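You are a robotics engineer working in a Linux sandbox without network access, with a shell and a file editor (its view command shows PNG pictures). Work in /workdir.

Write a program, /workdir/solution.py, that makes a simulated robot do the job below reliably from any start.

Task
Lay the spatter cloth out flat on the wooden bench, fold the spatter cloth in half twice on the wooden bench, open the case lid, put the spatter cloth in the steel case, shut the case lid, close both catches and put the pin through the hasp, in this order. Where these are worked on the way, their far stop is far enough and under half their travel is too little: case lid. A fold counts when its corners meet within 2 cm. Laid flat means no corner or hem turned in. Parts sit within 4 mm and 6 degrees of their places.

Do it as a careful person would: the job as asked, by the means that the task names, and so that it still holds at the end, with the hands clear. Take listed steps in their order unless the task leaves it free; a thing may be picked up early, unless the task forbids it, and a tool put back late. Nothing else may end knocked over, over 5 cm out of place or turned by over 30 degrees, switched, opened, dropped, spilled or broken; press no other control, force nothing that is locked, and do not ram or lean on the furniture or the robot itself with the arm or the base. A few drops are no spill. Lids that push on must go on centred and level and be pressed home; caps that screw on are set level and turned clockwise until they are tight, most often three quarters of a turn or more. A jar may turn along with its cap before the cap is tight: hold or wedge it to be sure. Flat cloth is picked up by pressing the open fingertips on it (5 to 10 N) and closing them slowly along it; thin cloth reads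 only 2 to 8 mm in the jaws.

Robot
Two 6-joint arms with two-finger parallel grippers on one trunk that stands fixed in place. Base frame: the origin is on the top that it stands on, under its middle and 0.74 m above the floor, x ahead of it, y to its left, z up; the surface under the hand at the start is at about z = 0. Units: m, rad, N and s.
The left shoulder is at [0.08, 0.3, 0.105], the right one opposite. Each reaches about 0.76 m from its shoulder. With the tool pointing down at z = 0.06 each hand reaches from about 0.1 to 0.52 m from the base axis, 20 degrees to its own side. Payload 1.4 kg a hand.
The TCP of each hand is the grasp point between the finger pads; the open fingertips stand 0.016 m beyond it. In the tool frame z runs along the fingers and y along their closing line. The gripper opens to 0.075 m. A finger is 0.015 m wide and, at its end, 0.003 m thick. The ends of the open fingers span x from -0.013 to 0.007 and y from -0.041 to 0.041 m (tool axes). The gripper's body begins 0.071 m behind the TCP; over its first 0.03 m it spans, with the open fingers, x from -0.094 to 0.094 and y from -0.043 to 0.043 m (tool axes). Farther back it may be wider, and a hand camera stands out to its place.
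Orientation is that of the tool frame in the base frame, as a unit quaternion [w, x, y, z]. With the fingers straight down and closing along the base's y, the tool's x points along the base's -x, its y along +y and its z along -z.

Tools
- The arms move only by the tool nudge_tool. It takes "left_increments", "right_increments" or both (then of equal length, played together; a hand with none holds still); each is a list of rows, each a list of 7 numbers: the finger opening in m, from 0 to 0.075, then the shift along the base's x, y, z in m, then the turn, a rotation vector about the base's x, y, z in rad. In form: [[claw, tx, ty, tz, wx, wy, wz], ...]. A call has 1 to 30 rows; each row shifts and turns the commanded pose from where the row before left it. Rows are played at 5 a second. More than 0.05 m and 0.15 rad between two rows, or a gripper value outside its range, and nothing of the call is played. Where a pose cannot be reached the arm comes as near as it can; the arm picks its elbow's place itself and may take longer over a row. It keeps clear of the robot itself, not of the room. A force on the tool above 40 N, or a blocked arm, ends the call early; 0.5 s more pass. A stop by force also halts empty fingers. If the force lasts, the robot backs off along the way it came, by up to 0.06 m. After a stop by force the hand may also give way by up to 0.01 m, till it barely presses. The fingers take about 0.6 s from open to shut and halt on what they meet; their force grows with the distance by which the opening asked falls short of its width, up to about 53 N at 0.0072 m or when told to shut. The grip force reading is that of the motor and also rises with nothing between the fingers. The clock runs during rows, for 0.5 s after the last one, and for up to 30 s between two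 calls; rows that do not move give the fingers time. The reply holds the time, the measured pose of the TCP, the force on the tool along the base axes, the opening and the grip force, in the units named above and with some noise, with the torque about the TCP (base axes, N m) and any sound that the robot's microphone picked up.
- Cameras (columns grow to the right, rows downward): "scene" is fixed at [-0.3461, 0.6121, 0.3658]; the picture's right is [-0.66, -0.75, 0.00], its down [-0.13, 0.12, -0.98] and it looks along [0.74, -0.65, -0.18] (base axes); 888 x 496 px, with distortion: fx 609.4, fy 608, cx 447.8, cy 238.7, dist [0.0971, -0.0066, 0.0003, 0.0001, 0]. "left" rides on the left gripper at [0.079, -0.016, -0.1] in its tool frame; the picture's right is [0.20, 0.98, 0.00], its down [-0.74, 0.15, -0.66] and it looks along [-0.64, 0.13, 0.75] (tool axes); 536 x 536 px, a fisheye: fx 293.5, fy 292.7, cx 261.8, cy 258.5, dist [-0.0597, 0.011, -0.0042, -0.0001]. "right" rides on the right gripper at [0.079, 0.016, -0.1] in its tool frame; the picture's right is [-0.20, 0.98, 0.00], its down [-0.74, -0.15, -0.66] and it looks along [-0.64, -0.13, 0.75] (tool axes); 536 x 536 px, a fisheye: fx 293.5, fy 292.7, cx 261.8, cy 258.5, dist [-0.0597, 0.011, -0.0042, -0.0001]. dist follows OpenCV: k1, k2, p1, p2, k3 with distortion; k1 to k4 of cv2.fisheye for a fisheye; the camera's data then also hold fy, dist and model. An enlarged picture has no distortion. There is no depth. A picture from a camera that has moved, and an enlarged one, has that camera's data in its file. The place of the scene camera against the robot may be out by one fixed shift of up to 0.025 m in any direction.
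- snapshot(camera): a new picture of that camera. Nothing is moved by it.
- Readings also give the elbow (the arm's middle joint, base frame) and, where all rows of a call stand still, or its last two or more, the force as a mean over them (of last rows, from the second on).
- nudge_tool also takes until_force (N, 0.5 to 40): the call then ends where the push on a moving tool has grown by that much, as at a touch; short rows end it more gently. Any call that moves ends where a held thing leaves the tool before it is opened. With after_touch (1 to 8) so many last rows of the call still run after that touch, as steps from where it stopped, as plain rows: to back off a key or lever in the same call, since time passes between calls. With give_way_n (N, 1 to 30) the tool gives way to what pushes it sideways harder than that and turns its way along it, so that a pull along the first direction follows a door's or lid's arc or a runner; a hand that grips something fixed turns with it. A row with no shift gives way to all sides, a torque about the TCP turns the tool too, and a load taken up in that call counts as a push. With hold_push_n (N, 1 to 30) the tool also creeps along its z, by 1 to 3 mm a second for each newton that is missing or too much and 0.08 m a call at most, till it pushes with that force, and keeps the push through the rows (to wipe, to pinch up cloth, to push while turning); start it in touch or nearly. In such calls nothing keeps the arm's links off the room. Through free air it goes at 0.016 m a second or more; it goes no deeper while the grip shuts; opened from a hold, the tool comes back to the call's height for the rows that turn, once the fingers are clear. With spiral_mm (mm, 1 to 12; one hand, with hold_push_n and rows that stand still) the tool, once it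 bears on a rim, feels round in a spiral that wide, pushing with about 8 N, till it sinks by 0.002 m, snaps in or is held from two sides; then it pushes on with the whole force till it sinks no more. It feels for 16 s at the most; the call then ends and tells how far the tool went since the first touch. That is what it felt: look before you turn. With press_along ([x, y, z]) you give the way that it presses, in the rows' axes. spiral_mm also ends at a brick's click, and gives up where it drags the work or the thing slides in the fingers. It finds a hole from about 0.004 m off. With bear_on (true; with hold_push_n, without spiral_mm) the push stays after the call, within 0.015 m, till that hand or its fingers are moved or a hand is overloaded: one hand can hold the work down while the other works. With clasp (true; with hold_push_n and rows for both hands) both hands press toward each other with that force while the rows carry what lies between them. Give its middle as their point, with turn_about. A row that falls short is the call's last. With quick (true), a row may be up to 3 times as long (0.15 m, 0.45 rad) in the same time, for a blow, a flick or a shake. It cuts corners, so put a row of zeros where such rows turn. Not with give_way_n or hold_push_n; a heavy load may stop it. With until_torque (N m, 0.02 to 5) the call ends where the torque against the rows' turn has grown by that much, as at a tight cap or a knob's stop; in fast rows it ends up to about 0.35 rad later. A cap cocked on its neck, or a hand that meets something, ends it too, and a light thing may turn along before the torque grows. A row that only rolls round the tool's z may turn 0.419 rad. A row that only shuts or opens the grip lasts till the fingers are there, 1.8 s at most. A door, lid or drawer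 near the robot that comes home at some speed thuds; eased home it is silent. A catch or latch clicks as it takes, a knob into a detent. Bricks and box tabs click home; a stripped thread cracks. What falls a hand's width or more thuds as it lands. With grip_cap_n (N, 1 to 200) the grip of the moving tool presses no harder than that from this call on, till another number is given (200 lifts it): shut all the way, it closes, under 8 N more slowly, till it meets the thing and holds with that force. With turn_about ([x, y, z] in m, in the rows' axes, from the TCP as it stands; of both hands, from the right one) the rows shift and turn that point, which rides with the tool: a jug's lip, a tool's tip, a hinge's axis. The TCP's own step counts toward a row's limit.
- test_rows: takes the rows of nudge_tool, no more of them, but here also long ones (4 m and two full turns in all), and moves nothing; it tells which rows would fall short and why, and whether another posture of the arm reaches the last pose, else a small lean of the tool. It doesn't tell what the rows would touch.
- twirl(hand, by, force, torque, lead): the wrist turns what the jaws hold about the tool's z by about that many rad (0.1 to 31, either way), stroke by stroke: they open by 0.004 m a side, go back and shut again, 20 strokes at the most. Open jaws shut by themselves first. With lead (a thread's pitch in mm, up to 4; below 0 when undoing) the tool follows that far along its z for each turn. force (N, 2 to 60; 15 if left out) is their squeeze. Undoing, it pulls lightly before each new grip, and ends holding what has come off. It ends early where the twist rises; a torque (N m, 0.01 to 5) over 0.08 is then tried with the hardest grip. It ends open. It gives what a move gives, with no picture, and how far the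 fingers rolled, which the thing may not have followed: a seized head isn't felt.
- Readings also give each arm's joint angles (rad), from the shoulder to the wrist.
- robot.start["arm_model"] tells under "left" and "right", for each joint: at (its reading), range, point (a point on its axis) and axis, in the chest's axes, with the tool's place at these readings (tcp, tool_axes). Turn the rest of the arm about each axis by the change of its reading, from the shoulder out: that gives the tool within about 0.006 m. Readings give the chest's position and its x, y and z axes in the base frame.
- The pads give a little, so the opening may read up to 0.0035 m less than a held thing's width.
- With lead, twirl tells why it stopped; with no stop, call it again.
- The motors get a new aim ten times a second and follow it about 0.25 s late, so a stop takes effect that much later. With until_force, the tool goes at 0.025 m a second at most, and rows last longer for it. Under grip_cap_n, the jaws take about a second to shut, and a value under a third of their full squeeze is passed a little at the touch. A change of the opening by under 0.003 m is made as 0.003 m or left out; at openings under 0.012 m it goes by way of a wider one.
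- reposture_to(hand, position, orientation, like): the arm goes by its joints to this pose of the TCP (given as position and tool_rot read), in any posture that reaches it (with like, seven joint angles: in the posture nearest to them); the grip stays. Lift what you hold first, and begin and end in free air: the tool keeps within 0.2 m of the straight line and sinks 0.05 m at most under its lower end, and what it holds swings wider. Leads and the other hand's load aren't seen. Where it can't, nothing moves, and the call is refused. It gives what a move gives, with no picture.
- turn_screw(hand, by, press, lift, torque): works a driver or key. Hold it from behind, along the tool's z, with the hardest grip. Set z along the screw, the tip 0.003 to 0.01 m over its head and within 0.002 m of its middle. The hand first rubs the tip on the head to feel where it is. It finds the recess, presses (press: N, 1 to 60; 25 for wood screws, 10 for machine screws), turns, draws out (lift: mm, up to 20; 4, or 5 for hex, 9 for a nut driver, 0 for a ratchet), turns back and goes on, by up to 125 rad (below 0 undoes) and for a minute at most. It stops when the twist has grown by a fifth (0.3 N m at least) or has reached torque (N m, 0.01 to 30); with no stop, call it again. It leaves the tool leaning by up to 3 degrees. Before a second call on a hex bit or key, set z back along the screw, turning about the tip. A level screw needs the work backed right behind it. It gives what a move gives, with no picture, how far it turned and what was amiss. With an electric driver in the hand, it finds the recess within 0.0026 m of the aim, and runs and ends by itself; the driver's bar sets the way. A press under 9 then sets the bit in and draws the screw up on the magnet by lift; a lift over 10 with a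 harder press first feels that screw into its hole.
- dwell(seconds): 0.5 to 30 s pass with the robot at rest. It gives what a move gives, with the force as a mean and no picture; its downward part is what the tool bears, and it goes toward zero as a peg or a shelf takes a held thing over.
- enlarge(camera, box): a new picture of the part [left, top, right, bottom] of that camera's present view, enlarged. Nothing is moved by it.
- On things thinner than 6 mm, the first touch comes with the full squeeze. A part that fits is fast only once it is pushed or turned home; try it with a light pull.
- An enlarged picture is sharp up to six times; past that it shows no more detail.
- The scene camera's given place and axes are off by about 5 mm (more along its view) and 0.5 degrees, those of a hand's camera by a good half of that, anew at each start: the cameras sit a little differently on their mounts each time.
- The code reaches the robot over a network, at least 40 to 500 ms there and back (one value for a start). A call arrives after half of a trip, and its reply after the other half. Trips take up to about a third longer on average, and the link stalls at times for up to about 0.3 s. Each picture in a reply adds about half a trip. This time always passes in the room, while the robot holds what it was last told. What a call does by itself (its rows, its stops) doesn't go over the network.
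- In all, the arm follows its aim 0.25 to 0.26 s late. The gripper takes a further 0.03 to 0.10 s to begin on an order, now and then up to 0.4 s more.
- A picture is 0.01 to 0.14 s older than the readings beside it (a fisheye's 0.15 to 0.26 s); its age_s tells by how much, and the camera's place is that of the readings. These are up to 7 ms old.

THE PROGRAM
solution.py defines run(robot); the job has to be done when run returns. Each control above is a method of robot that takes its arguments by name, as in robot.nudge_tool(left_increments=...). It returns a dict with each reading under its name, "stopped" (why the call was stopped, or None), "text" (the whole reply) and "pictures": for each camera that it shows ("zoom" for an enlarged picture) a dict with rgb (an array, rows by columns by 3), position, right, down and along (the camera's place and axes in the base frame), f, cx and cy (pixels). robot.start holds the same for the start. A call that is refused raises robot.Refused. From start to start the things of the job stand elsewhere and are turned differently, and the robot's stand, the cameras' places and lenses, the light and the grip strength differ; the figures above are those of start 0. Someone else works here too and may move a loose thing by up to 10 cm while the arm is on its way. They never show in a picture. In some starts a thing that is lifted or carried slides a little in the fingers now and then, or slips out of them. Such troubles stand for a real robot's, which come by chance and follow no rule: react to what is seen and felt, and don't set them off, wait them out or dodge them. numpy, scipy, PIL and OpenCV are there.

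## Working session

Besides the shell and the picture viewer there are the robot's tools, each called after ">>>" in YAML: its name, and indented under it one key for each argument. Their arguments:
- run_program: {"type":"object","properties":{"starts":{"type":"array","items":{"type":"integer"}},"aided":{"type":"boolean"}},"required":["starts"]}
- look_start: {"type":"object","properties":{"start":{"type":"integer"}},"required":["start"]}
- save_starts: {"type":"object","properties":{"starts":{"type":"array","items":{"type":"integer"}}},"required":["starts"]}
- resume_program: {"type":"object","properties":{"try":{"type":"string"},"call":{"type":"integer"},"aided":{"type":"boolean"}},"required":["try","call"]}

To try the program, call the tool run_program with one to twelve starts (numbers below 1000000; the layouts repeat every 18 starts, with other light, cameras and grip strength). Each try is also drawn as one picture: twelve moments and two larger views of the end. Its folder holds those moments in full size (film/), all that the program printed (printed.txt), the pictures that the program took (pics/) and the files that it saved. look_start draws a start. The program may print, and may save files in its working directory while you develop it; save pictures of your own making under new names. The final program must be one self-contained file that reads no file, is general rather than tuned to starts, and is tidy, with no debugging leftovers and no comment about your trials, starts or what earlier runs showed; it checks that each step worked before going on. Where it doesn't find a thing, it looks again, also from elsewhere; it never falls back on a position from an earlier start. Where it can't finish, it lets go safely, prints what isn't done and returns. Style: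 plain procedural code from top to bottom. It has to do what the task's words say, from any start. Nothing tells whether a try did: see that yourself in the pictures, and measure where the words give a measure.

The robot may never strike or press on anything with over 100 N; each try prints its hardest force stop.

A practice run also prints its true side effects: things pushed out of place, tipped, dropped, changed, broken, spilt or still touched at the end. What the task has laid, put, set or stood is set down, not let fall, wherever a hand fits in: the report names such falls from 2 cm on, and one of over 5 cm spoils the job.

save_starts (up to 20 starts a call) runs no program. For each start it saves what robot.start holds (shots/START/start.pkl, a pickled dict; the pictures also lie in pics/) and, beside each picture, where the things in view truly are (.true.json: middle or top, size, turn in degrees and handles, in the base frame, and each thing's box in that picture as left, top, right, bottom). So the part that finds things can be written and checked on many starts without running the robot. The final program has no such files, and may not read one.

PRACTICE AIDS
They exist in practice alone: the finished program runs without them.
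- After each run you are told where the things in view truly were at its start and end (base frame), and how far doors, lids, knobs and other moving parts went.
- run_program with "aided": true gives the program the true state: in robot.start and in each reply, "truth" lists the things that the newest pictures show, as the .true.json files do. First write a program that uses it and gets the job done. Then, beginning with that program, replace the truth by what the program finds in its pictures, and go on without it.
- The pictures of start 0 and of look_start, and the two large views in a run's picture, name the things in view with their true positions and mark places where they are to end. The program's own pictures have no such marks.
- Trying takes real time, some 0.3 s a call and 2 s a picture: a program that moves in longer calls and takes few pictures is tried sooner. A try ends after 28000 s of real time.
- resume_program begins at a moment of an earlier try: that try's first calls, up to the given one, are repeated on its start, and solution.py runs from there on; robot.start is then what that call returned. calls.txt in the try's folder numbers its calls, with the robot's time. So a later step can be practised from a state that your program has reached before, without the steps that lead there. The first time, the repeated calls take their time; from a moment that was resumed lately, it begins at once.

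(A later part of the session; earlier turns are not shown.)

```bash
cd /workdir && cat src/f_flat.py src/z_main.py src/dev.py src/x15.py
```

```text
# ---------------------------------------------------------------- sliding the cloth on the bench

LANE = -0.33  # the middle line of the free bench, in the bench's frame


def out_from_robot(x):
    """The case frame's x for a place so far ahead of the robot."""
    return x - S.bench[0]


def away():
    return level(S.bench[2])


def plan_stroke(hand, start, end, shun=(0, 0, 0), other=False):
    """How the shut fingertips best slide from start to end, the hand leaning away from the direction `shun`.

    Returns the cost, the joint readings above the start, and those along the way."""
    share = np.array([0, 0, 0.33, 0.67, 1, 1])
    points = start + share[:, None] * (end - start) + np.array([HOVER, 0, 0, 0, 0, HOVER])[:, None] * UP
    best = np.zeros(5)
    for spread in (1, 0.4, 0.15):
        tries = best + np.linspace(0, spread, 150)[:, None] ** 0.5 * S.random.normal(size=(150, 5)) * [0.5, 0.3, 0.35, 0.2, 1.2]
        lean, swing = (tries[:, [k]] + tries[:, [k + 1]] * (share - 0.5) for k in (0, 2))
        R = hand_axes(heading(points - arm_base(hand)), lean) @ turn(0, swing) @ turn(2, tries[:, 4:])
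        q = joints_at(hand, points, R)
        cost = 2 + 2 * R[..., 2, 2] - 0.7 * R[..., 2] @ shun + 0.25 * (R[..., 0] @ unit(end - start)) ** 2
        cost = cost.mean(1) + strain(hand, q, 0, other=other).max(1) + 0.01 * tries[:, 4] ** 2
        best, path = tries[np.argmin(cost)], q[np.argmin(cost)]
    return SimpleNamespace(hand=hand, cost=cost.min(), above=path[0], whole=path, path=path[1:-1], start=start, end=end)


def set_on(stroke, push, from_outside=0.0):
    """Press the shut fingertips on the start of a stroke, coming in low from `from_outside` ahead of it."""
    hand, ahead = stroke.hand, from_outside * unit(stroke.end - stroke.start)
    R = true_tool(hand, stroke.above, S.errors[hand])[1]
    hover(hand, stroke.start + ahead, R, 0)
    if from_outside:
        go(hand, stroke.start + ahead + 0.014 * UP)
        settle({hand: stroke.start + ahead + 0.012 * UP}, 0.003)
    bear_down({hand: stroke.start}, push)


def slide(strokes, push):
    return follow({s.hand: through(s.path, 6) for s in strokes}, 0.012, hold_push_n=push, press_along=[0, 0, -1])


def lift_off(hands):
    ease(hands, 0.03)
    shift(hands, 0.04 * UP)


def drag(moves, from_outside=0.0):
    """Press the cloth and slide it, with both hands at once if they can. moves: for each hand, start and end."""
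    strokes, other = {}, False
    for hand in ("left", "right", "left") if len(moves) > 1 else moves:
        strokes[hand] = plan_stroke(hand, *moves[hand], other=other)
        other = strokes[hand].whole
    turns = [list(strokes.values())]
    if max(stroke.cost for stroke in turns[0]) > 3:
        turns = [[min((plan_stroke(hand, *move) for hand in SIDE), key=lambda stroke: stroke.cost)] for move in moves.values()]
    for strokes in turns:
        note("drag", *(x for s in strokes for x in (s.hand, s.cost, in_bench(s.start), in_bench(s.end))))  # dev
        if max(stroke.cost for stroke in strokes) <= 3:
            if len(strokes) == 1:
                park(OTHER[strokes[0].hand])
            for stroke in strokes[::-1]:
                set_on(stroke, 6, from_outside)
            slide(strokes, 6)
            lift_off([stroke.hand for stroke in strokes])


def turn_cloth(middle, to, angle, push=5):
    """Press the open fingertips on the middle of the cloth, and turn it as they slide it to another place."""
    share = np.linspace(0, 1, 25)
    points = middle + share[:, None] * (to - middle)
    R = hand_axes(heading(middle - arm_base("right")) + np.linspace(-0.8, 0.8, 9)[:, None] + (share - 0.5) * angle)
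    paths = joints_at("right", points, R)
    costs = strain("right", paths, OPEN).max(1) + 0.01 * abs(paths[..., 5]).max(1)
    note("turn", angle, costs.min())  # dev
    if not costs.min() < 3:
        return drag({"right": (middle, to)})
    hover("right", middle + 0.02 * UP, R[np.argmin(costs), 0], OPEN)
    bear_down({"right": middle + 0.003 * UP}, push)
    follow({"right": paths[np.argmin(costs)]}, 0.012, hold_push_n=push, press_along=[0, 0, -1])
    lift_off(["right"])


def near_edge(hand):
    """The bench frame's x from which on a hand can pinch a corner at its side of the lane."""
    for x in out_from_robot(np.arange(0.15, 0.26, 0.01)):
        point = grip_place(hand, at_bench(x, LANE + SIDE[hand] * CLOTH / 2), S.bench[2])
        if stance(hand, point, S.bench[2], BITE + GAP, other=False)[1] < 0.15:
            break
    return x


def push_back(corners):
    """Slide corners that lie too near the robot away from it. True if there were any."""
    short = {hand: S.near[hand] - in_bench(corner)[0] for hand, corner in corners.items()}
    if max(short.values()) < 0.01:
        return False
    starts = {hand: corner * [1, 1, 0] + 0.062 * away() + 0.03 * SIDE[hand] * np.cross(away(), UP)
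              for hand, corner in corners.items() if short[hand] > -0.01}
    drag({hand: (start, start + (max(short.values()) + 0.012) * away()) for hand, start in starts.items()})
    return True


# ---------------------------------------------------------------- taking a hem and laying it down

INSET = 0.018  # from a corner to the grip, along the hem
BITE, GAP = 0.038, 0.012  # from the hem to the finger on the cloth, and to the finger on the bench
TUCK = 0.031  # how far the hem springs out from the fingertips when they open
HANG = 0.273  # how far the cloth hangs below them


def grip_place(hand, corner, way):
    """Where a hand pinches a corner, closing along the heading `way` into the cloth."""
    return corner * [1, 1, 0] + (BITE - GAP) / 2 * level(way) + INSET * level(way - SIDE[hand] * np.pi / 2)


def is_bare(view, point):
    spots = square(point, 0.01)[None]
    return sample(view, wooden(view) * unhidden(view), spots).mean() > 0.7


def take_corners(ends, tilt=0.0, scoop=False):
    """Pinch two corners, each across its own hem as far as the arms allow. True if both are held."""
    square_on = heading(into_cloth({hand: end["point"] for hand, end in ends.items()}))
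    for share in (1, 0.6, 0.3, 0):
        ways = {hand: square_on + share * wrap(heading(end["inward"]) + SIDE[hand] * np.pi / 4 - square_on)
                for hand, end in ends.items()}
        points = {hand: grip_place(hand, end["point"], ways[hand]) for hand, end in ends.items()}
        axes, cost = stances(points, ways, BITE + GAP, tilt)
        if cost < 2:
            break
    note("take", cost, share, wrap(ways["left"] - square_on), wrap(ways["right"] - square_on))  # dev
    if cost > 4:
        return False
    for hand in ("right", "left"):
        hover(hand, points[hand], axes[hand], BITE + GAP)
    for hand, end in ends.items():
        view = look(hand)
        seen = corner_near(view, end["point"], end["inward"])
        if seen is not None:
            points[hand] = grip_place(hand, seen[0], ways[hand])
        elif is_bare(view, end["point"] + 0.03 * end["inward"]):
            return False
    if not pinch(points, scoop * level(square_on)):
        let_go(SIDE)
        return False
    for hand in SIDE:
        turn_held([hand], S.bench[2] - ways[hand])
    return True


def hang(x):
    """Lift the held hem over the lane and draw it taut. Returns the places at x on the bench for the hands."""
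    span = min(size(between_hands()), 0.26) - 0.01
    places = abreast(max(x, out_from_robot(0.31)), LANE, HANG + 0.03, span)
    carry({hand: [(tip_pose(hand)[0] + place) / 2 + 0.04 * UP, place] for hand, place in places.items()}, step=0.025)
    if all(map(holds, SIDE)):
        span = stretch(0.266) - 0.004
    scene()  # dev
    return abreast(x, LANE, 0, span)


def draw(places, way, path, within=0.002, **options):
    """Take the hands through steps (ahead, height) from their places on the bench, and settle them at the last."""
    routes = {hand: [place + ahead * way + z * UP for ahead, z in path] for hand, place in places.items()}
    carry(routes, **options)
    settle({hand: route[-1] for hand, route in routes.items()}, within)


def lay_sheet():
    """Hang the cloth by its held hem and lay it down toward the robot."""
    reach = out_from_robot(0.45 + 0.2 * max(S.bench[1] - 0.095, 0))
    places = hang(min(LEAFLET_X - 0.015, S.near["right"] + CLOTH, reach))
    draw(places, -away(), [(-0.02, HANG + 0.01)], 0.006)
    draw(places, -away(), [(-0.01, HANG - 0.016), (0.03, HANG - 0.04), (0.13, HANG - 0.11), (0.21, 0.072), (HANG, RELEASE)])
    let_go(SIDE)


def lay_lower_half():
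    """Hang the cloth by its held hem and lay its lower half down away from the robot. Returns the start's places."""
    places = hang(min(out_from_robot(0.27), LEAFLET_X - 0.19))
    draw(places, away(), [(-0.018, HANG + 0.014)], 0.004, step=0.012)
    path = [(0.016, HANG - 0.014), (0.055, 0.235), (0.125, 0.18), (0.2, 0.1), (0.145, 0.092)]
    draw(places, away(), path, 0.006)
    return places


def swap_hems():
    """Lay the held cloth down so that its other hem lies nearest."""
    draw(lay_lower_half(), away(), [(0.1, 0.065), (0.085, RELEASE)], 0.006)
    let_go(SIDE)


# ---------------------------------------------------------------- laying the cloth flat

def near_ends(corners, mask):
    """The cloth's near left and near right corner; where none is seen, the rim's outermost point there."""
    rim, options = rim_of(mask), {}
    for hand, side in SIDE.items():
        inward = level(S.bench[2] - side * np.pi / 4)
        outermost = dict(point=rim[np.argmin(rim @ inward)], inward=inward, doubt=4.5, rough=1, seen=False)
        options[hand] = [dict(end, cost=end["doubt"] + (end["point"] - outermost["point"]) @ inward / 0.03 - 2 * end["inward"] @ inward)
                         for end in [outermost] + [dict(corner, seen=True) for corner in corners] if end["inward"] @ inward > 0.35]
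    pairs = [(left, right) for left in options["left"] for right in options["right"]]
    return dict(zip(SIDE, min(pairs, key=lambda pair: pair[0]["cost"] + pair[1]["cost"] + 9 * (
        pair[0]["inward"] @ pair[1]["inward"] < -0.7) + 20 * (size(pair[0]["point"] - pair[1]["point"]) < 0.09))))


def hems_between(corners, mask):
    """How doubtful it is that a whole hem lies straight between two corners, and these; the surest first."""
    hems, rim = [], rim_of(mask)
    for pair in itertools.permutations(corners, 2):
        ends = {hand: corner["point"] for hand, corner in zip(SIDE, pair)}
        way = into_cloth(ends)
        askew = [wrap(heading(corner["inward"]) - heading(way) + side * np.pi / 4) for corner, side in zip(pair, (1, -1))]
        short, bulge = CLOTH - size(ends["right"] - ends["left"]), -((rim - ends["left"]) @ way).min()
        hems.append((pair[0]["doubt"] + pair[1]["doubt"] + abs(np.array(askew)).sum() / 0.3 + max(short / 0.03, -short / 0.008)
                     + bulge / 0.015, ends))
    return sorted(hems, key=lambda hem: hem[0])


def best_hem(corners, mask, just_laid):
    """By how much the cloth must turn for the hem that is best to take to face the robot; None if none is seen."""
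    options = []
    for doubt, ends in hems_between(corners, mask):
        angle = wrap(S.bench[2] - heading(into_cloth(ends)))
        note("hem", doubt, angle, *map(truth_of, ends.values())) if doubt < 18 else 0  # dev
        if doubt < 14:
            options.append((doubt + 2.5 * abs(np.sin(angle)) + (0.5 if just_laid else -1.5) * np.cos(angle), angle))
    return min(options)[1] if options else None


def pull_out(ends):
    """Draw the two near corners toward the robot and apart."""
    moves = {}
    for hand, end in ends.items():
        start = end["point"] * [1, 1, 0] + (0.014 if end["seen"] and end["rough"] > 0.05 else 0.021) * end["inward"]
        x = in_bench(start)[0]
        x = min(x, np.clip(x - 0.035, S.near[hand] + 0.015, S.near["right"] + 0.035))
        moves[hand] = start, at_bench(x, LANE + SIDE[hand] * 0.131), end["inward"]
    drag(moves, 0.03)


def is_flat(mask):
    """True if an outline is that of the whole cloth, out to each corner."""
    rim, (box, _) = rim_of(mask), bundle(mask)
    corners = rim[np.argmax(rim @ (box - box.mean(0)).T, 0)]
    sides, diagonals = size(corners - np.roll(corners, 1, 0)), size(corners[:2] - corners[2:])
    note("flat?", spread_of(mask), sides, diagonals)  # dev
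    return spread_of(mask) > 0.965 and sides.min() > 0.93 * CLOTH and diagonals.min() > 0.95 * np.sqrt(2) * CLOTH


def lane_middle():
    return at_bench(out_from_robot(0.315), LANE)


def turn_heap(views, mask):
    """Turn the heap so that a corner of it points to the near left or the near right. Returns a new survey."""
    corners = sure_corners(views)
    aim = S.bench[2] + np.pi / 4 - (heading(corners[0]["inward"]) if corners else 0)
    to_turn = 1.7 + wrap(aim - 1.7, np.pi / 2)
    for _ in range(3):
        if to_turn < 0.55:
            break
        turn_cloth(middle_of(mask), lane_middle(), min(1.15 * to_turn, 2.3))
        before, (views, mask) = mask, survey(lane_middle())
        to_turn -= turn_between(before, mask)
        state("turned"); note("to_turn", to_turn)  # dev
    return views, mask


def take_near_corners(views, mask):
    """Draw out the two corners that lie nearest and pinch them. True if both are held."""
    pulls, tilts = 0, [0, 0, 0.05, -0.03, 0.05]
    while tilts:
        ends = near_ends(sure_corners(views), mask)
        span = size(ends["left"]["point"] - ends["right"]["point"])
        note("ends", span, *(x for e in ends.values() for x in (truth_of(e["point"]), e["doubt"], e["rough"])))  # dev
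        if pulls < 2 and (span < 0.27 or max(end["rough"] for end in ends.values()) > 0.07):
            pull_out(ends)
            pulls += 1
        else:
            tilt = tilts.pop(0)
            if (len(tilts) < 2 or not push_back({hand: end["point"] for hand, end in ends.items()})) and take_corners(ends, tilt):
                return True
            pulls -= len(tilts) == 2
        views, mask = survey(middle_of(mask))
        state("near")  # dev
    return False


def lay_flat():
    """Hang the cloth by two corners and lay it down, till it lies flat. Returns a survey of it."""
    just_laid, turns = False, 0
    for attempt in range(14):
        views, mask = survey(lane_middle())
        state("flat")  # dev
        if is_flat(mask):
            return views, mask
        angle = best_hem(sure_corners(views), mask, just_laid) if attempt else None
        if angle is None and spread_of(mask) < 0.42 and not attempt % 4:
            views, mask = turn_heap(views, mask)
        elif angle is not None and 0.55 < abs(angle) < 2.5 and turns < 3:
            turn_cloth(middle_of(mask), lane_middle(), np.clip(2 * angle, -2.3, 2.3))
            just_laid, turns = False, turns + 1
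            continue
        swap = just_laid if angle is None else abs(angle) >= 2.5
        just_laid, turns = False, 0
        try:
            if take_near_corners(views, mask):
                note("SWAP" if swap else "LAY")  # dev
                swap_hems() if swap else lay_sheet()
                just_laid = not swap
        except Failed:
            note("FAILED", traceback.format_exc()[-300:])  # dev
            put_down()
    raise Failed("the cloth does not lie flat")


# ---------------------------------------------------------------- the job

def get_ready():
    find_case()
    S.near = {hand: near_edge(hand) for hand in SIDE}
    clear_lane()


def run(robot):
    begin(robot)
    steps = [(get_ready, "find the things"), (fold_twice, "lay the cloth flat and fold it twice"),
             (open_lid, "open the lid"), (stow, "put the cloth in the case"), (shut_lid, "shut the lid"),
             (close_catches, "close the catches"), (pin_the_hasp, "put the pin through the hasp")]
    try:
        while steps:
            steps[0][0]()
            steps.pop(0)
        for hand in SIDE:
            park(hand)
        print("Done.")
    except (Failed, robot.Refused) as why:
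        print(f"Stopped: {why}. Not done: {', '.join(name for _, name in steps) or 'nothing'}.")
        put_down()


import pickle, time, traceback, collections
LOG = []; TXT = []; D = SimpleNamespace(calls=0, t0=time.time(), truth={}, start=None, case0=None)
def fmt(x):
    if isinstance(x, (np.ndarray, list, tuple)):
        try: return str(np.round(np.array(x, float), 4).tolist()).replace(' ', '')
        except Exception: return str(x)
    return f'{x:.4g}' if isinstance(x, (float, np.floating)) else str(x)
def note(*a):
    TXT.append(f'[{D.calls} t={S.reply["clock"]:.0f} w={time.time()-D.t0:.0f}] ' + ' '.join(map(fmt, a)))
def keep_view(view):
    v = dict(view); v['png'] = cv2.imencode('.jpg', v.pop('rgb'), [cv2.IMWRITE_JPEG_QUALITY, 97, cv2.IMWRITE_JPEG_SAMPLING_FACTOR, cv2.IMWRITE_JPEG_SAMPLING_FACTOR_444])[1]; v['call'] = D.calls; v['truth'] = dict(D.truth); v['case'] = S.case
    v['where'] = [f.name for f in traceback.extract_stack()[-7:-2] if f.name[0] != '<']; v['errors'] = S.errors[view['hand']] if view.get('hand') in SIDE else None
    LOG.append(v)
    t = D.truth['spatter cloth']
    note('  view', len(LOG) - 1, view.get('hand'), '/'.join(v['where'][-3:]), in_bench(true_corners()).round(3), t['lies_open'], t['top_z'])
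BLANK = dict(now=-1, centre=[0, 0, 0], yaw=0, own_corners=np.zeros((4, 3)), lies_open=-1, top_z=-1)
def take_truth(r):
    for t in (r.get('truth') or [])[::-1]:
        if t['name'] == 'steel case':
            k = [k for k in t if k.startswith('top') and np.size(t[k]) == 3]
            if not k: continue
            t = dict(t, centre=t[k[0]])
        D.truth[t['name']] = {**BLANK, **t}
    if D.case0 is None and D.truth['steel case'] is not BLANK: D.case0 = np.array(D.truth['steel case']['centre']) * [1, 1, 0]
class Proxy:
    def __init__(self, robot):
        self.r = robot; self.start = robot.start; self.Refused = robot.Refused
        D.truth = {k: BLANK for k in ('spatter cloth', 'steel case', 'case lid', 'locking pin')}; take_truth(robot.start)
    def __getattr__(self, name):
        def call(**kw):
            if S.reply['clock'] > LIMIT and not getattr(D, 'over', 0): D.over = 1; raise RuntimeError('time')
            r = getattr(self.r, name)(**kw); D.calls += 1; take_truth(r)
            if 'left_position' in r:
                S.reply = r
                where = '/'.join(f.name for f in traceback.extract_stack()[-6:-1] if f.name not in ('play', 'follow', 'run', 'main', '<module>'))
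                extra = [l for l in r['text'].split('\n') if l and not l.startswith(('left', 'right', 'chest', 'clock'))]
                for h in SIDE:
                    if h + '_increments' in kw or kw.get('hand') == h or name == 'dwell':
                        note('   ', where, h[0], len(kw.get(h + '_increments', [])), 'tip', in_bench(tip_pose(h)[0]), 'F', r[h + '_force'], 'w', r[h + '_grip_width'], r[h + '_grip_force'], r['stopped'] or '', *extra)
            return r
        return call
def dump():
    pickle.dump(dict(views=LOG, state={k: v for k, v in vars(S).items() if k not in ('robot', 'reply', 'random')}, start=D.start, case0=D.case0), open('log.pkl', 'wb'))
    open('log.txt', 'w').write('\n'.join(TXT) + '\n')
def scene(tag=''):
    v = dict(S.robot.snapshot(camera='scene')['pictures']['scene']); keep_view(v)
main, LIMIT = run, 1250
def run(robot):
    robot = Proxy(robot)
    try: main(robot)
    except Exception:
        TXT.append(traceback.format_exc()); print(traceback.format_exc()[-200:])
    finally: dump()
def in_truth(p):
    return at_bench(*(np.array(p, float) - (0 if D.case0 is None else D.case0)).T)
def true_corners():
    return in_truth(D.truth['spatter cloth']['own_corners'])
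def state(tag):
    T=D.truth['spatter cloth']; c=in_bench(true_corners())
    note('STATE',tag,T['lies_open'],T['top_z'],c.round(3),'pairs mm',[round(1000*size(c[i]-c[j])) for i,j in ((0,1),(3,2),(0,3),(1,2),(0,2),(1,3))]); LOG[-1]['tag']=str(tag)
def truth_of(p):
    d=size((true_corners()-p)[:,:2]); return f'c{d.argmin()}:{1000*d.min():.0f}'
def dev_resume(robot, keep_case=False):
    import zlib, base64
    begin(robot)
    robot.start=dict(robot.start,pictures={h:robot.snapshot(camera=h)['pictures'][h] for h in SIDE})
    saved=pickle.loads(zlib.decompress(base64.b64decode(SAVED)))
    D.start=min(saved,key=lambda s:min(size(np.array(saved[s]['q'])-joints(h)).min() for h in SIDE))
    vars(S).update(saved[D.start]['state']); D.case0=saved[D.start]['case0']; S.lid_open=False
    if not keep_case: S.case=S.bench
    S.grip={h:(width(h) if width(h)>.01 else 0) for h in SIDE}; note('resumed',D.start,time.time()%10000)


def main(robot):
    dev_resume(robot)
    P.update({116: dict(lean=.5), 108: dict(lean=0), 109: dict(lean=.5, release=.045)}.get(D.start, {}))
    views, mask = survey(lane_middle())
    if fold_first(views, mask):
        views, mask = survey(lane_middle()); state('fold1')
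        if fold_second(views, mask):
            views, mask = survey(lane_middle()); state('fold2')
    note('end', time.time() % 10000)
```

```bash
cd /workdir && ls runs | tr '\n' ' '; ls src/old dev; cat dev/v26.py dev/v27.py dev/sum.py dev/mk.py
```

```text
002_start9 003_start0 004_start0 005_start0 005_start2 005_start7 007_start0 007_start2 007_start7 008_start0 008_start1 008_start10 008_start12 008_start13 008_start17 008_start2 008_start3 008_start4 008_start7 008_start8 008_start9 009_start0 009_start1 009_start2 009_start3 009_start8 009_start9 010_start1 010_start2 010_start3 010_start4 010_start8 011_start1 011_start3 011_start8 011_start9 012_start1 012_start17 012_start7 012_start9 013_start1 013_start17 013_start2 013_start3 013_start4 013_start8 013_start9 014_start0 015_start1 015_start17 015_start2 015_start3 015_start4 015_start7 015_start8 015_start9 016_start0 016_start1 016_start10 016_start12 016_start13 016_start17 016_start2 016_start3 016_start4 016_start7 016_start8 016_start9 017_start0 017_start1 017_start10 017_start12 017_start13 017_start17 017_start2 017_start3 017_start4 017_start7 017_start8 017_start9 018_start0 018_start1 018_start10 018_start12 018_start13 018_start17 018_start2 018_start3 018_start4 018_start7 018_start8 018_start9 019_start17 020_start0 020_start1 020_start10 020_start12 020_start13 020_start17 020_start2 020_start3 020_start4 020_start7 020_start8 020_start9 021_start0 021_start1 021_start10 021_start12 021_start13 021_start17 021_start2 021_start3 021_start4 021_start7 021_start8 021_start9 022_start2 023_start2 024_start2 025_start2 026_start2 027_start108 027_start109 027_start110 027_start111 027_start112 027_start115 027_start116 027_start117 027_start118 027_start120 027_start121 027_start125 028_start108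 028_start109 028_start110 028_start111 028_start112 028_start115 028_start116 028_start117 028_start118 028_start120 028_start121 028_start125 029_start116 030_start109 dev:
a.png
a1.png
a2.png
al.py
al2.py
b.png
ba.py
ba0.pkl
ba2.pkl
ba7.pkl
body.py
brief.sh
cal.pkl
cal2.pkl
e1.py
e2.py
e3.py
e4.py
e5.py
e6.py
e7.py
e8.py
e9.py
fake.py
fit.py
fit2.py
fit3.py
kin.py
lib0.py
lib1.py
lib2.py
m0.png
m2.png
masks.pkl
mk.py
mk2.py
mont.py
r.sh
savecal.py
setv.sh
sfm.py
sfm0.pkl
sfm2.pkl
sfm7.pkl
st20.pkl
sum.py
t1.py
t10.py
t2.py
t3.py
t4.py
t5.py
t6.py
t7.py
t8.py
t9.py
tie.py
tie0.pkl
tie2.pkl
tie7.pkl
v15.py
v15b.py
v15c.py
v15d.py
v16.py
v17.py
v18.py
v19.py
v20.py
v21.py
v22.py
v23.py
v24.py
v25.py
v26.py
v27.py
vc.py
vis0.py
vv.py

src/old:
d_hold.py
e_see.py
e_see_x10.py
f_flat.py
f_flat_x10.py
s026
s028
x1.py
x2.py
x3.py
x4.py
x5.py
x6.py
x7.py
exec(open('/workdir/dev/al2.py').read()); use('b_calib','c_move','d_hold','e_see')
# tagged states: v26.py RUN TAGS(comma) COLS NMAX starts
run=int(sys.argv[1]); tags=sys.argv[2].split(','); cols=int(sys.argv[3]); nmax=int(sys.argv[4]); ims=[]; W=int(1900/cols)
ss=sys.argv[5:] or [d.split('start')[1] for d in sorted(glob.glob(f'/workdir/runs/{run:03d}_*'))]
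for s in map(int,ss):
    V=load(run,s); n={t:0 for t in tags}
    for i,v in enumerate(V):
        if v.get('tag') in tags and n[v['tag']]<nmax:
            n[v['tag']]+=1
            both=[u for u in V[max(i-2,0):i+1] if u.get('hand')=='right' and u['where'][-1]=='look_over' and u['where'][-2]==v['where'][-2]]
            C=at_bench(*(np.array(v['truth']['spatter cloth']['own_corners'])-S.case0).T); m=at_bench(*(np.array(v['truth']['spatter cloth']['centre'])*[1,1,0]-S.case0))
            u=max(both,key=lambda u:sample(u,unhidden(u),square(m,.25,9)[None]).sum()-30*size(u['eye'][:2]-m[:2]))
            h=float(os.environ.get('H',.18)); z=float(os.environ.get('Z',.004)); l=in_bench(m); g=np.linspace(h,-h,W); P=at_bench(l[0]+g[:,None],l[1]+g,z)
            im=sample(u,u['rgb'],P)[...,::-1].astype(np.uint8).copy()
            for k,c in enumerate(C):
                c2=in_bench(u['eye']+(c-u['eye'])*(z-u['eye'][2])/(c[2]-u['eye'][2])); p=(int((h-(c2[1]-l[1]))/2/h*W),int((h-(c2[0]-l[0]))/2/h*W))
                cv2.circle(im,p,2,(255,0,0),-1); cv2.putText(im,f'{k}:{c[2]*1000:.0f}',p,0,0.45,(255,0,0),1)
            lab=f"s{s} v{i} {v['tag']} top{v['truth']['spatter cloth']['top_z']}"
            cv2.putText(im,lab,(5,20),0,0.6,(0,0,0),4); cv2.putText(im,lab,(5,20),0,0.6,(255,255,255),1); ims.append(im)
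mont(ims,cols,'/workdir/dev/a.png',1.0)
exec(open('/workdir/dev/al2.py').read()); use('b_calib','c_move','d_hold','e_see')
# v27 cols WHERE run:start ... : raw views (scene cropped to the cloth) whose callers include WHERE
cols=int(sys.argv[1]); W=int(1900/cols); ims=[]
for a in sys.argv[3:]:
    run,s=map(int,a.split(':')); V=load(run,s); k=0
    for i,v in enumerate(V):
        if set(sys.argv[2].split(','))&set(v['where']+[v.get('tag')]) and not set(os.environ.get('NOT','-').split(','))&set(v['where']+[v.get('hand','scene')]):
            k+=1
            if not int(os.environ.get('FROM',0))<k<=int(os.environ.get('N',99)): continue
            im=bgr(v); t=v['truth'].get('spatter cloth'); C=np.array(t['own_corners'])
            if 'hand' in v:
                dots(im,v,at_bench(*(C-S.case0).T),(255,0,0),2); im=im[0:400,70:470] if v.get('model')=='fisheye' else im
            else:
                X=(np.array(t['centre'])-v['position'])@np.array([v['right'],v['down'],v['along']]).T; u=(X[:2]/X[2]*v['f']+[v['cx'],v['cy']]).astype(int); h=int(os.environ.get('H',130))
                im=im[max(u[1]-h-20,0):u[1]+h-20,max(u[0]-h,0):u[0]+h]
            im=cv2.resize(im,(W,W),interpolation=cv2.INTER_CUBIC); cv2.putText(im,f"s{s} {i} {v.get('hand','')[:1]} {v['where'][-1][:6]} {1000*v.get('grip',0):.1f}",(3,20),0,.55,(0,255,255),2); ims.append(im)
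    ims+=[np.zeros((W,W,3),np.uint8)]*(-len(ims)%cols)
mont(ims,cols,'/workdir/dev/a.png',1.0)
import sys,re,glob
run=int(sys.argv[1])
ss=sys.argv[2:] or [d.split('start')[1] for d in sorted(glob.glob(f'/workdir/runs/{run:03d}_*'))]
for s in ss:
    out=[]
    for l in open(f'/workdir/runs/{run:03d}_start{s}/log.txt'):
        m=re.match(r'\[(\d+) t=(\d+) w=\d+\] (\S.*)',l)
        if not m: continue
        c,t,x=m.groups(); w=x.split()
        if w[0]=='STATE':
            pairs=[int(float(a)) for a in x.split('pairs mm ')[1].strip('[]').split(',')]
            if w[1]=='flat': out.append(f'\n  t{t} FLAT {w[2]}')
            elif w[1]=='fold1': out.append(f'F1{sorted(pairs)[:2]}')
            elif w[1] in('fold2','stowed'): out.append(f'{w[1]}[{max(pairs)}]')
            else: out.append(f'{w[1][0]}{w[2]}')
        elif w[0] in('LAY','SWAP','FAILED'): out.append(w[0])
        elif w[0]=='turn': out.append('T%.1f'%float(w[1]))
        elif w[0]=='drag': out.append('d')
        elif w[0]=='bottom': out.append('b%.1f'%(1000*float(w[1])))
    print('==',s,''.join(' '+o for o in out).replace('\n',' |'))
# mk.py [experiment [RUN]] : dev build (with the saved states of that run, for resumes) ; mk.py final : the plain program
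import sys,pickle,glob,re,zlib,base64
src=''.join(open(f).read() for f in sorted(glob.glob('/workdir/src/[a-z]_*.py')))
if sys.argv[1:]==['final']:
    src=''.join(l for l in src.splitlines(True) if not l.rstrip().endswith('# dev'))
else:
    src+=open('/workdir/src/dev.py').read()
    if len(sys.argv)>1: src+=open(f'/workdir/src/{sys.argv[1]}.py').read()
    saved={}
    for run in sys.argv[2:]:
        for d in glob.glob(f'/workdir/runs/{int(run):03d}_*'):
            L=pickle.load(open(d+'/log.pkl','rb')); s=int(re.search(r'start(\d+)',d).group(1))
            v=[v for v in L['views'] if v.get('model')=='fisheye']
            if v: saved[s]=dict(state=L['state'],case0=L['case0'],q=[u['q'].round(4).tolist() for u in v]+saved.get(s,{}).get('q',[]))
    if saved: src+=f"\nSAVED={base64.b64encode(zlib.compress(pickle.dumps(saved)))!r}\n"
open('/workdir/solution.py','w').write(src)
```

```bash
cd /workdir && for d in runs/018_start*; do echo == $d; grep -E "STATE|pinched" $d/log.txt | tail -12 | cut -c1-230; done 2>/dev/null | head -150
```

```text
== runs/018_start0
[9 t=20 w=30] STATE start 0.3 0.048 [[0.027,-0.192,0.001],[0.091,-0.335,0.001],[0.024,-0.247,0.048],[-0.116,-0.207,0.001]] last 2
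[27 t=56 w=110] STATE turned 0.39 0.039 [[-0.122,-0.236,0.005],[0.086,-0.288,0.001],[-0.064,-0.316,0.035],[-0.147,-0.405,0.001]] last 6
[50 t=101 w=168] STATE c1 0.4 0.039 [[-0.122,-0.236,0.005],[0.075,-0.25,0.001],[-0.066,-0.319,0.034],[-0.147,-0.405,0.001]] last 11
[83 t=158 w=269] STATE dragged 0.56 0.054 [[-0.162,-0.194,0.002],[0.075,-0.25,0.001],[-0.109,-0.347,0.016],[-0.161,-0.485,0.001]] last 15
[100 t=188 w=337] pinched left 0.0022
[101 t=188 w=340] pinched right 0.0024
[122 t=227 w=459] STATE laid 0.98 0.01 [[-0.231,-0.202,0.001],[0.073,-0.206,0.001],[0.06,-0.513,0.001],[-0.236,-0.493,0.001]] last 24
[136 t=257 w=530] pinched left 0.0024
[137 t=257 w=533] pinched right 0.0026
[149 t=290 w=627] STATE fold1 0.5 0.025 [[-0.019,-0.204,0.001],[-0.009,-0.217,0.003],[-0.016,-0.508,0.001],[-0.033,-0.501,0.002]] last 33
[158 t=306 w=671] pinched right 0.0019
[168 t=330 w=737] STATE fold2 0.21 0.053 [[-0.13,-0.332,0.001],[-0.088,-0.385,0.001],[-0.093,-0.412,0.001],[-0.139,-0.435,0.006]] last 39
== runs/018_start1
[9 t=19 w=27] STATE start 0.29 0.072 [[-0.028,-0.282,0.001],[-0.016,-0.437,0.001],[-0.069,-0.336,0.054],[-0.149,-0.254,0.001]] last 2
[26 t=57 w=111] STATE turned 0.39 0.042 [[-0.101,-0.307,0.003],[0.067,-0.263,0.002],[-0.032,-0.368,0.042],[-0.128,-0.434,0.001]] last 6
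[60 t=120 w=224] STATE dragged 0.48 0.034 [[-0.135,-0.241,0.001],[0.071,-0.263,0.001],[-0.047,-0.382,0.023],[-0.127,-0.481,0.001]] last 12
[75 t=150 w=285] pinched left 0.0016
[76 t=150 w=288] pinched right 0.0022
[102 t=202 w=427] STATE laid 0.87 0.025 [[-0.173,-0.196,0.009],[0.099,-0.211,0.001],[0.061,-0.511,0.001],[-0.191,-0.481,0.001]] last 21
[106 t=211 w=439] STATE laid2 0.87 0.025 [[-0.173,-0.196,0.009],[0.099,-0.211,0.001],[0.061,-0.511,0.001],[-0.191,-0.481,0.001]] last 23
[119 t=244 w=517] pinched left 0.0022
[120 t=244 w=520] pinched right 0.0022
[132 t=277 w=603] STATE fold1 0.49 0.04 [[0.008,-0.226,0.001],[-0.02,-0.22,0.003],[0.007,-0.496,0.002],[-0.021,-0.493,0.008]] last 32
[140 t=298 w=663] pinched right 0.0022
[150 t=321 w=715] STATE fold2 0.3 0.065 [[-0.078,-0.322,0.001],[-0.026,-0.392,0.001],[-0.004,-0.416,0.001],[-0.108,-0.437,0.001]] last 38
== runs/018_start10
[9 t=16 w=24] STATE start 0.27 0.057 [[-0.037,-0.243,0.001],[-0.023,-0.396,0.001],[-0.046,-0.311,0.053],[-0.154,-0.216,0.001]] last 2
[25 t=48 w=96] STATE turned 0.33 0.046 [[-0.186,-0.285,0.003],[0.01,-0.309,0.001],[-0.086,-0.3,0.035],[-0.212,-0.394,0.001]] last 6
[58 t=107 w=198] STATE dragged 0.47 0.036 [[-0.22,-0.207,0.002],[0.01,-0.309,0.001],[-0.116,-0.316,0.011],[-0.22,-0.47,0.001]] last 12
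[74 t=135 w=261] pinched left 0.0024
[75 t=135 w=263] pinched right 0.0021
[99 t=177 w=391] STATE laid 0.98 0.014 [[-0.272,-0.203,0.001],[0.032,-0.21,0.001],[0.026,-0.511,0.002],[-0.271,-0.496,0.001]] last 21
[114 t=204 w=461] pinched left 0.0022
[115 t=204 w=464] pinched right 0.0021
[127 t=235 w=548] STATE fold1 0.49 0.036 [[-0.05,-0.214,0.001],[-0.035,-0.217,0.001],[-0.058,-0.515,0.013],[-0.085,-0.497,0.009]] last 30
[136 t=254 w=609] pinched right 0.0027
[146 t=277 w=674] STATE fold2 0.28 0.046 [[-0.111,-0.397,0.001],[-0.11,-0.379,0.001],[-0.069,-0.437,0.001],[-0.1,-0.416,0.001]] last 36
== runs/018_start12
[9 t=18 w=26] STATE start 0.31 0.051 [[-0.02,-0.272,0.001],[0.045,-0.418,0.002],[-0.067,-0.328,0.035],[-0.152,-0.296,0.001]] last 2
[26 t=54 w=102] STATE turned 0.37 0.034 [[-0.188,-0.238,0.004],[-0.0,-0.24,0.001],[-0.13,-0.351,0.025],[-0.18,-0.426,0.001]] last 6
[52 t=103 w=169] STATE c1 0.38 0.035 [[-0.185,-0.232,0.004],[0.006,-0.238,0.001],[-0.13,-0.35,0.024],[-0.18,-0.426,0.001]] last 11
[81 t=158 w=278] STATE dragged 0.52 0.035 [[-0.201,-0.205,0.002],[0.005,-0.237,0.001],[-0.144,-0.392,0.029],[-0.211,-0.483,0.001]] last 15
[96 t=195 w=356] pinched left 0.0022
[97 t=195 w=359] pinched right 0.0022
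[121 t=249 w=510] STATE laid 0.97 0.02 [[-0.274,-0.205,0.006],[0.02,-0.195,0.001],[0.028,-0.498,0.001],[-0.24,-0.491,0.001]] last 24
[137 t=283 w=590] pinched left 0.0024
[138 t=283 w=594] pinched right 0.0021
[150 t=322 w=689] STATE fold1 0.48 0.035 [[-0.035,-0.216,0.001],[-0.079,-0.202,0.003],[-0.06,-0.501,0.001],[-0.068,-0.5,0.011]] last 33
[160 t=343 w=745] pinched right 0.002
[170 t=367 w=800] STATE fold2 0.23 0.049 [[-0.113,-0.364,0.001],[-0.115,-0.333,0.001],[-0.085,-0.421,0.001],[-0.229,-0.448,0.001]] last 39
== runs/018_start13
[10 t=22 w=32] STATE start 0.24 0.064 [[0.025,-0.3,0.001],[0.054,-0.44,0.001],[0.011,-0.315,0.022],[-0.096,-0.28,0.001]] last 2
[30 t=60 w=116] STATE turned 0.27 0.049 [[0.005,-0.255,0.001],[0.071,-0.385,0.001],[-0.061,-0.295,0.003],[-0.142,-0.306,0.001]] last 6
[67 t=137 w=254] STATE dragged 0.52 0.042 [[-0.015,-0.154,0.009],[0.075,-0.375,0.001],[-0.138,-0.361,0.015],[-0.183,-0.348,0.001]] last 12
[72 t=149 w=270] STATE laid 0.52 0.042 [[-0.015,-0.154,0.009],[0.075,-0.375,0.001],[-0.138,-0.361,0.015],[-0.183,-0.348,0.001]] last 14
[77 t=161 w=286] STATE laid2 0.52 0.042 [[-0.015,-0.154,0.009],[0.075,-0.375,0.001],[-0.138,-0.361,0.015],[-0.183,-0.348,0.001]] last 16
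== runs/018_start17
[9 t=16 w=24] STATE start 0.27 0.066 [[0.017,-0.289,0.001],[0.054,-0.424,0.001],[0.041,-0.345,0.062],[-0.117,-0.252,0.001]] last 2
[27 t=54 w=115] STATE turned 0.31 0.067 [[-0.034,-0.257,0.001],[0.11,-0.279,0.001],[0.012,-0.284,0.067],[-0.129,-0.412,0.001]] last 6
[62 t=125 w=231] STATE dragged 0.34 0.064 [[-0.046,-0.243,0.002],[0.12,-0.289,0.001],[-0.001,-0.3,0.064],[-0.096,-0.475,0.001]] last 12
[77 t=159 w=340] pinched left 0.0003
[78 t=159 w=344] pinched right 0.0024
[104 t=210 w=490] STATE laid 0.88 0.023 [[-0.167,-0.185,0.001],[0.081,-0.212,0.001],[0.061,-0.504,0.001],[-0.196,-0.476,0.004]] last 21
[108 t=219 w=506] STATE laid2 0.88 0.023 [[-0.167,-0.185,0.001],[0.081,-0.212,0.001],[0.061,-0.504,0.001],[-0.196,-0.476,0.004]] last 23
[120 t=250 w=594] pinched left 0.003
[121 t=250 w=598] pinched right 0.0024
[133 t=285 w=696] STATE fold1 0.46 0.036 [[-0.025,-0.192,0.001],[0.019,-0.226,0.001],[-0.048,-0.503,0.001],[-0.067,-0.493,0.001]] last 32
[143 t=302 w=753] pinched right 0.0029
[153 t=325 w=827] STATE fold2 0.29 0.046 [[-0.079,-0.388,0.003],[-0.027,-0.334,0.001],[-0.03,-0.464,0.001],[-0.068,-0.387,0.001]] last 38
== runs/018_start2
[9 t=16 w=25] STATE start 0.28 0.053 [[-0.04,-0.243,0.001],[0.032,-0.369,0.001],[-0.018,-0.318,0.034],[-0.173,-0.269,0.001]] last 2
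[26 t=46 w=93] STATE turned 0.29 0.05 [[-0.077,-0.272,0.001],[0.068,-0.27,0.001],[-0.0,-0.299,0.024],[-0.101,-0.438,0.001]] last 6
[57 t=104 w=192] STATE dragged 0.4 0.042 [[-0.098,-0.22,0.001],[0.079,-0.271,0.001],[-0.023,-0.308,0.027],[-0.113,-0.479,0.001]] last 12
[70 t=133 w=280] pinched left 0
[71 t=133 w=282] pinched right 0.0021
[78 t=149 w=307] STATE laid 0.42 0.043 [[-0.118,-0.224,0.011],[0.075,-0.267,0.001],[-0.031,-0.312,0.023],[-0.119,-0.479,0.001]] last 18
[90 t=175 w=383] pinched left 0.0023
[91 t=175 w=386] pinched right 0.0027
[115 t=220 w=509] STATE laid2 0.84 0.03 [[-0.197,-0.209,0.014],[0.068,-0.248,0.027],[0.105,-0.488,0.001],[-0.193,-0.478,0.001]] last 27
== runs/018_start3
[9 t=16 w=23] STATE start 0.29 0.072 [[-0.024,-0.238,0.001],[0.039,-0.376,0.001],[-0.042,-0.305,0.047],[-0.176,-0.271,0.001]] last 2
[26 t=52 w=96] STATE turned 0.36 0.043 [[-0.075,-0.192,0.001],[0.068,-0.332,0.002],[-0.039,-0.31,0.043],[-0.161,-0.398,0.001]] last 6
[48 t=100 w=163] STATE c1 0.38 0.044 [[-0.076,-0.191,0.002],[0.071,-0.245,0.001],[-0.043,-0.306,0.04],[-0.161,-0.398,0.001]] last 11
[77 t=153 w=291] STATE dragged 0.52 0.035 [[-0.155,-0.195,0.002],[0.066,-0.244,0.001],[-0.098,-0.339,0.016],[-0.165,-0.484,0.001]] last 15
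[90 t=185 w=370] pinched left 0.0034
[91 t=185 w=374] pinched right 0.0021
[113 t=234 w=496] STATE laid 0.98 0.013 [[-0.224,-0.191,0.01],[0.076,-0.186,0.001],[0.082,-0.49,0.001],[-0.218,-0.483,0.001]] last 24
[127 t=295 w=655] pinched left 0.0022
[128 t=295 w=659] pinched right 0.0021
[140 t=329 w=737] STATE fold1 0.44 0.031 [[-0.066,-0.197,0.001],[-0.024,-0.204,0.001],[-0.003,-0.492,0.001],[-0.029,-0.472,0.004]] last 33
[149 t=350 w=786] pinched right 0.0015
[159 t=372 w=842] STATE fold2 0.21 0.049 [[-0.114,-0.367,0.001],[-0.163,-0.312,0.002],[-0.068,-0.398,0.005],[-0.087,-0.395,0.002]] last 39
== runs/018_start4
[9 t=15 w=22] STATE start 0.29 0.056 [[0.013,-0.222,0.005],[0.074,-0.363,0.001],[0.036,-0.317,0.032],[-0.142,-0.256,0.001]] last 2
[28 t=50 w=96] STATE turned 0.39 0.045 [[-0.141,-0.229,0.001],[0.05,-0.277,0.001],[-0.057,-0.313,0.04],[-0.199,-0.384,0.001]] last 6
[66 t=116 w=202] STATE dragged 0.62 0.037 [[-0.208,-0.196,0.001],[0.05,-0.277,0.001],[-0.076,-0.309,0.015],[-0.205,-0.49,0.001]] last 12
[79 t=160 w=315] pinched left 0.0025
[80 t=160 w=318] pinched right 0.0025
[101 t=197 w=425] STATE laid 1 0.01 [[-0.287,-0.204,0.001],[0.018,-0.185,0.001],[0.029,-0.49,0.009],[-0.268,-0.496,0.001]] last 21
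[116 t=226 w=492] pinched left 0.0023
[117 t=226 w=494] pinched right 0.0025
[130 t=257 w=572] STATE fold1 0.52 0.021 [[-0.068,-0.195,0.001],[-0.057,-0.194,0.003],[-0.054,-0.497,0.005],[-0.073,-0.493,0.001]] last 30
[139 t=272 w=605] pinched right 0.0021
[149 t=292 w=658] STATE fold2 0.26 0.058 [[-0.15,-0.291,0.001],[-0.067,-0.373,0.001],[-0.036,-0.407,0.001],[-0.167,-0.438,0.011]] last 36
== runs/018_start7
[9 t=15 w=23] STATE start 0.28 0.066 [[0.026,-0.277,0.002],[-0.003,-0.428,0.001],[-0.022,-0.392,0.066],[-0.107,-0.208,0.004]] last 2
[26 t=48 w=96] STATE turned 0.39 0.054 [[-0.12,-0.192,0.004],[0.043,-0.368,0.001],[-0.021,-0.318,0.054],[-0.195,-0.414,0.005]] last 6
[59 t=108 w=200] STATE dragged 0.51 0.039 [[-0.201,-0.198,0.002],[0.041,-0.341,0.001],[-0.065,-0.297,0.016],[-0.209,-0.486,0.001]] last 12
[75 t=136 w=271] pinched left 0.0023
[76 t=136 w=274] pinched right 0.0023
[97 t=173 w=375] STATE laid 0.98 0.019 [[-0.284,-0.203,0.001],[0.015,-0.181,0.001],[0.033,-0.487,0.001],[-0.267,-0.494,0.001]] last 21
[111 t=201 w=447] pinched left 0.0023
[112 t=201 w=450] pinched right 0.0023
[124 t=228 w=524] STATE fold1 0.5 0.036 [[-0.06,-0.194,0.002],[-0.054,-0.233,0.002],[-0.046,-0.496,0.001],[-0.075,-0.477,0.002]] last 30
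[133 t=248 w=590] pinched right 0.002
[143 t=268 w=645] STATE fold2 0.28 0.045 [[-0.172,-0.331,0.001],[-0.109,-0.365,0.003],[-0.069,-0.429,0.001],[-0.19,-0.422,0.001]] last 36
== runs/018_start8
[9 t=15 w=25] STATE start 0.3 0.049 [[-0.011,-0.241,0.001],[0.053,-0.376,0.002],[-0.059,-0.274,0.036],[-0.149,-0.257,0.001]] last 2
[29 t=54 w=102] STATE turned 0.35 0.037 [[-0.038,-0.244,0.001],[0.094,-0.275,0.004],[-0.045,-0.363,0.013],[-0.1,-0.427,0.001]] last 6
[53 t=95 w=155] STATE c1 0.37 0.035 [[-0.038,-0.244,0.001],[0.1,-0.245,0.001],[-0.046,-0.361,0.014],[-0.1,-0.427,0.001]] last 11
[82 t=139 w=244] STATE dragged 0.47 0.035 [[-0.086,-0.214,0.001],[0.1,-0.245,0.001],[-0.059,-0.377,0.01],[-0.101,-0.482,0.001]] last 15
[94 t=158 w=300] pinched left 0.0023
[95 t=158 w=301] pinched right 0.0023
[119 t=202 w=409] STATE laid 0.9 0.037 [[-0.159,-0.19,0.003],[0.075,-0.172,0.001],[0.11,-0.474,0.001],[-0.194,-0.493,0.001]] last 24
[135 t=249 w=516] pinched left 0.0026
[136 t=249 w=517] pinched right 0.002
[148 t=279 w=596] STATE fold1 0.52 0.021 [[-0.005,-0.183,0.001],[-0.025,-0.181,0.004],[0.031,-0.465,0.001],[0.006,-0.49,0.002]] last 33
[156 t=298 w=651] pinched right 0.0043
[166 t=327 w=728] STATE fold2 0.26 0.041 [[-0.051,-0.322,0.001],[-0.098,-0.302,0.001],[0.016,-0.367,0.019],[-0.045,-0.415,0.006]] last 39
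== runs/018_start9
[9 t=16 w=25] STATE start 0.27 0.054 [[-0.021,-0.254,0.001],[0.056,-0.384,0.001],[-0.042,-0.264,0.022],[-0.147,-0.266,0.001]] last 2
[25 t=48 w=105] STATE turned 0.32 0.044 [[-0.139,-0.275,0.001],[0.056,-0.29,0.002],[-0.109,-0.368,0.011],[-0.118,-0.454,0.001]] last 6
[55 t=105 w=202] STATE dragged 0.44 0.045 [[-0.16,-0.208,0.001],[0.056,-0.289,0.001],[-0.146,-0.4,0.003],[-0.162,-0.485,0.001]] last 12
[69 t=130 w=261] pinched left 0.0022
[70 t=130 w=263] pinched right 0
[77 t=147 w=289] STATE laid 0.47 0.037 [[-0.171,-0.21,0.001],[0.056,-0.287,0.001],[-0.154,-0.402,0.003],[-0.16,-0.491,0.001]] last 18
[92 t=173 w=367] pinched left 0.0025
[93 t=173 w=370] pinched right 0
[100 t=189 w=393] STATE laid2 0.48 0.036 [[-0.173,-0.214,0.001],[0.056,-0.286,0.001],[-0.159,-0.416,0.003],[-0.158,-0.501,0.001]] last 24
```

```bash
cd /workdir && python3 dev/v26.py 18 fold1 4 1 0 4 7 10 12 3 8 1 2>&1 | tail -3; ls src/old/s026 src/old/s028; grep -n "ridge" -r src/old/*.py | head
```

```text
    C=at_bench(*(np.array(v['truth']['spatter cloth']['own_corners'])-S.case0).T); m=at_bench(*(np.array(v['truth']['spatter cloth']['centre'])*[1,1,0]-S.case0))
                 ~~~~~~~~~~~~~~~~~~~~~~~~~~~~~~~~~~~~~~~~~~~~~~~~~~~~^~~~~~~~
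TypeError: unsupported operand type(s) for -: 'float' and 'NoneType'
src/old/s026:
a_geom.py
b_calib.py
c_move.py
d_hold.py
dev.py
e_see.py
f_flat.py
g_fold.py
h_case.py
x10.py
x11.py
x12.py
x13.py
x14.py
x15.py
x8.py
x9.py

src/old/s028:
a_geom.py
b_calib.py
c_move.py
d_hold.py
dev.py
e_see.py
f_flat.py
g_fold.py
h_case.py
z_main.py
```

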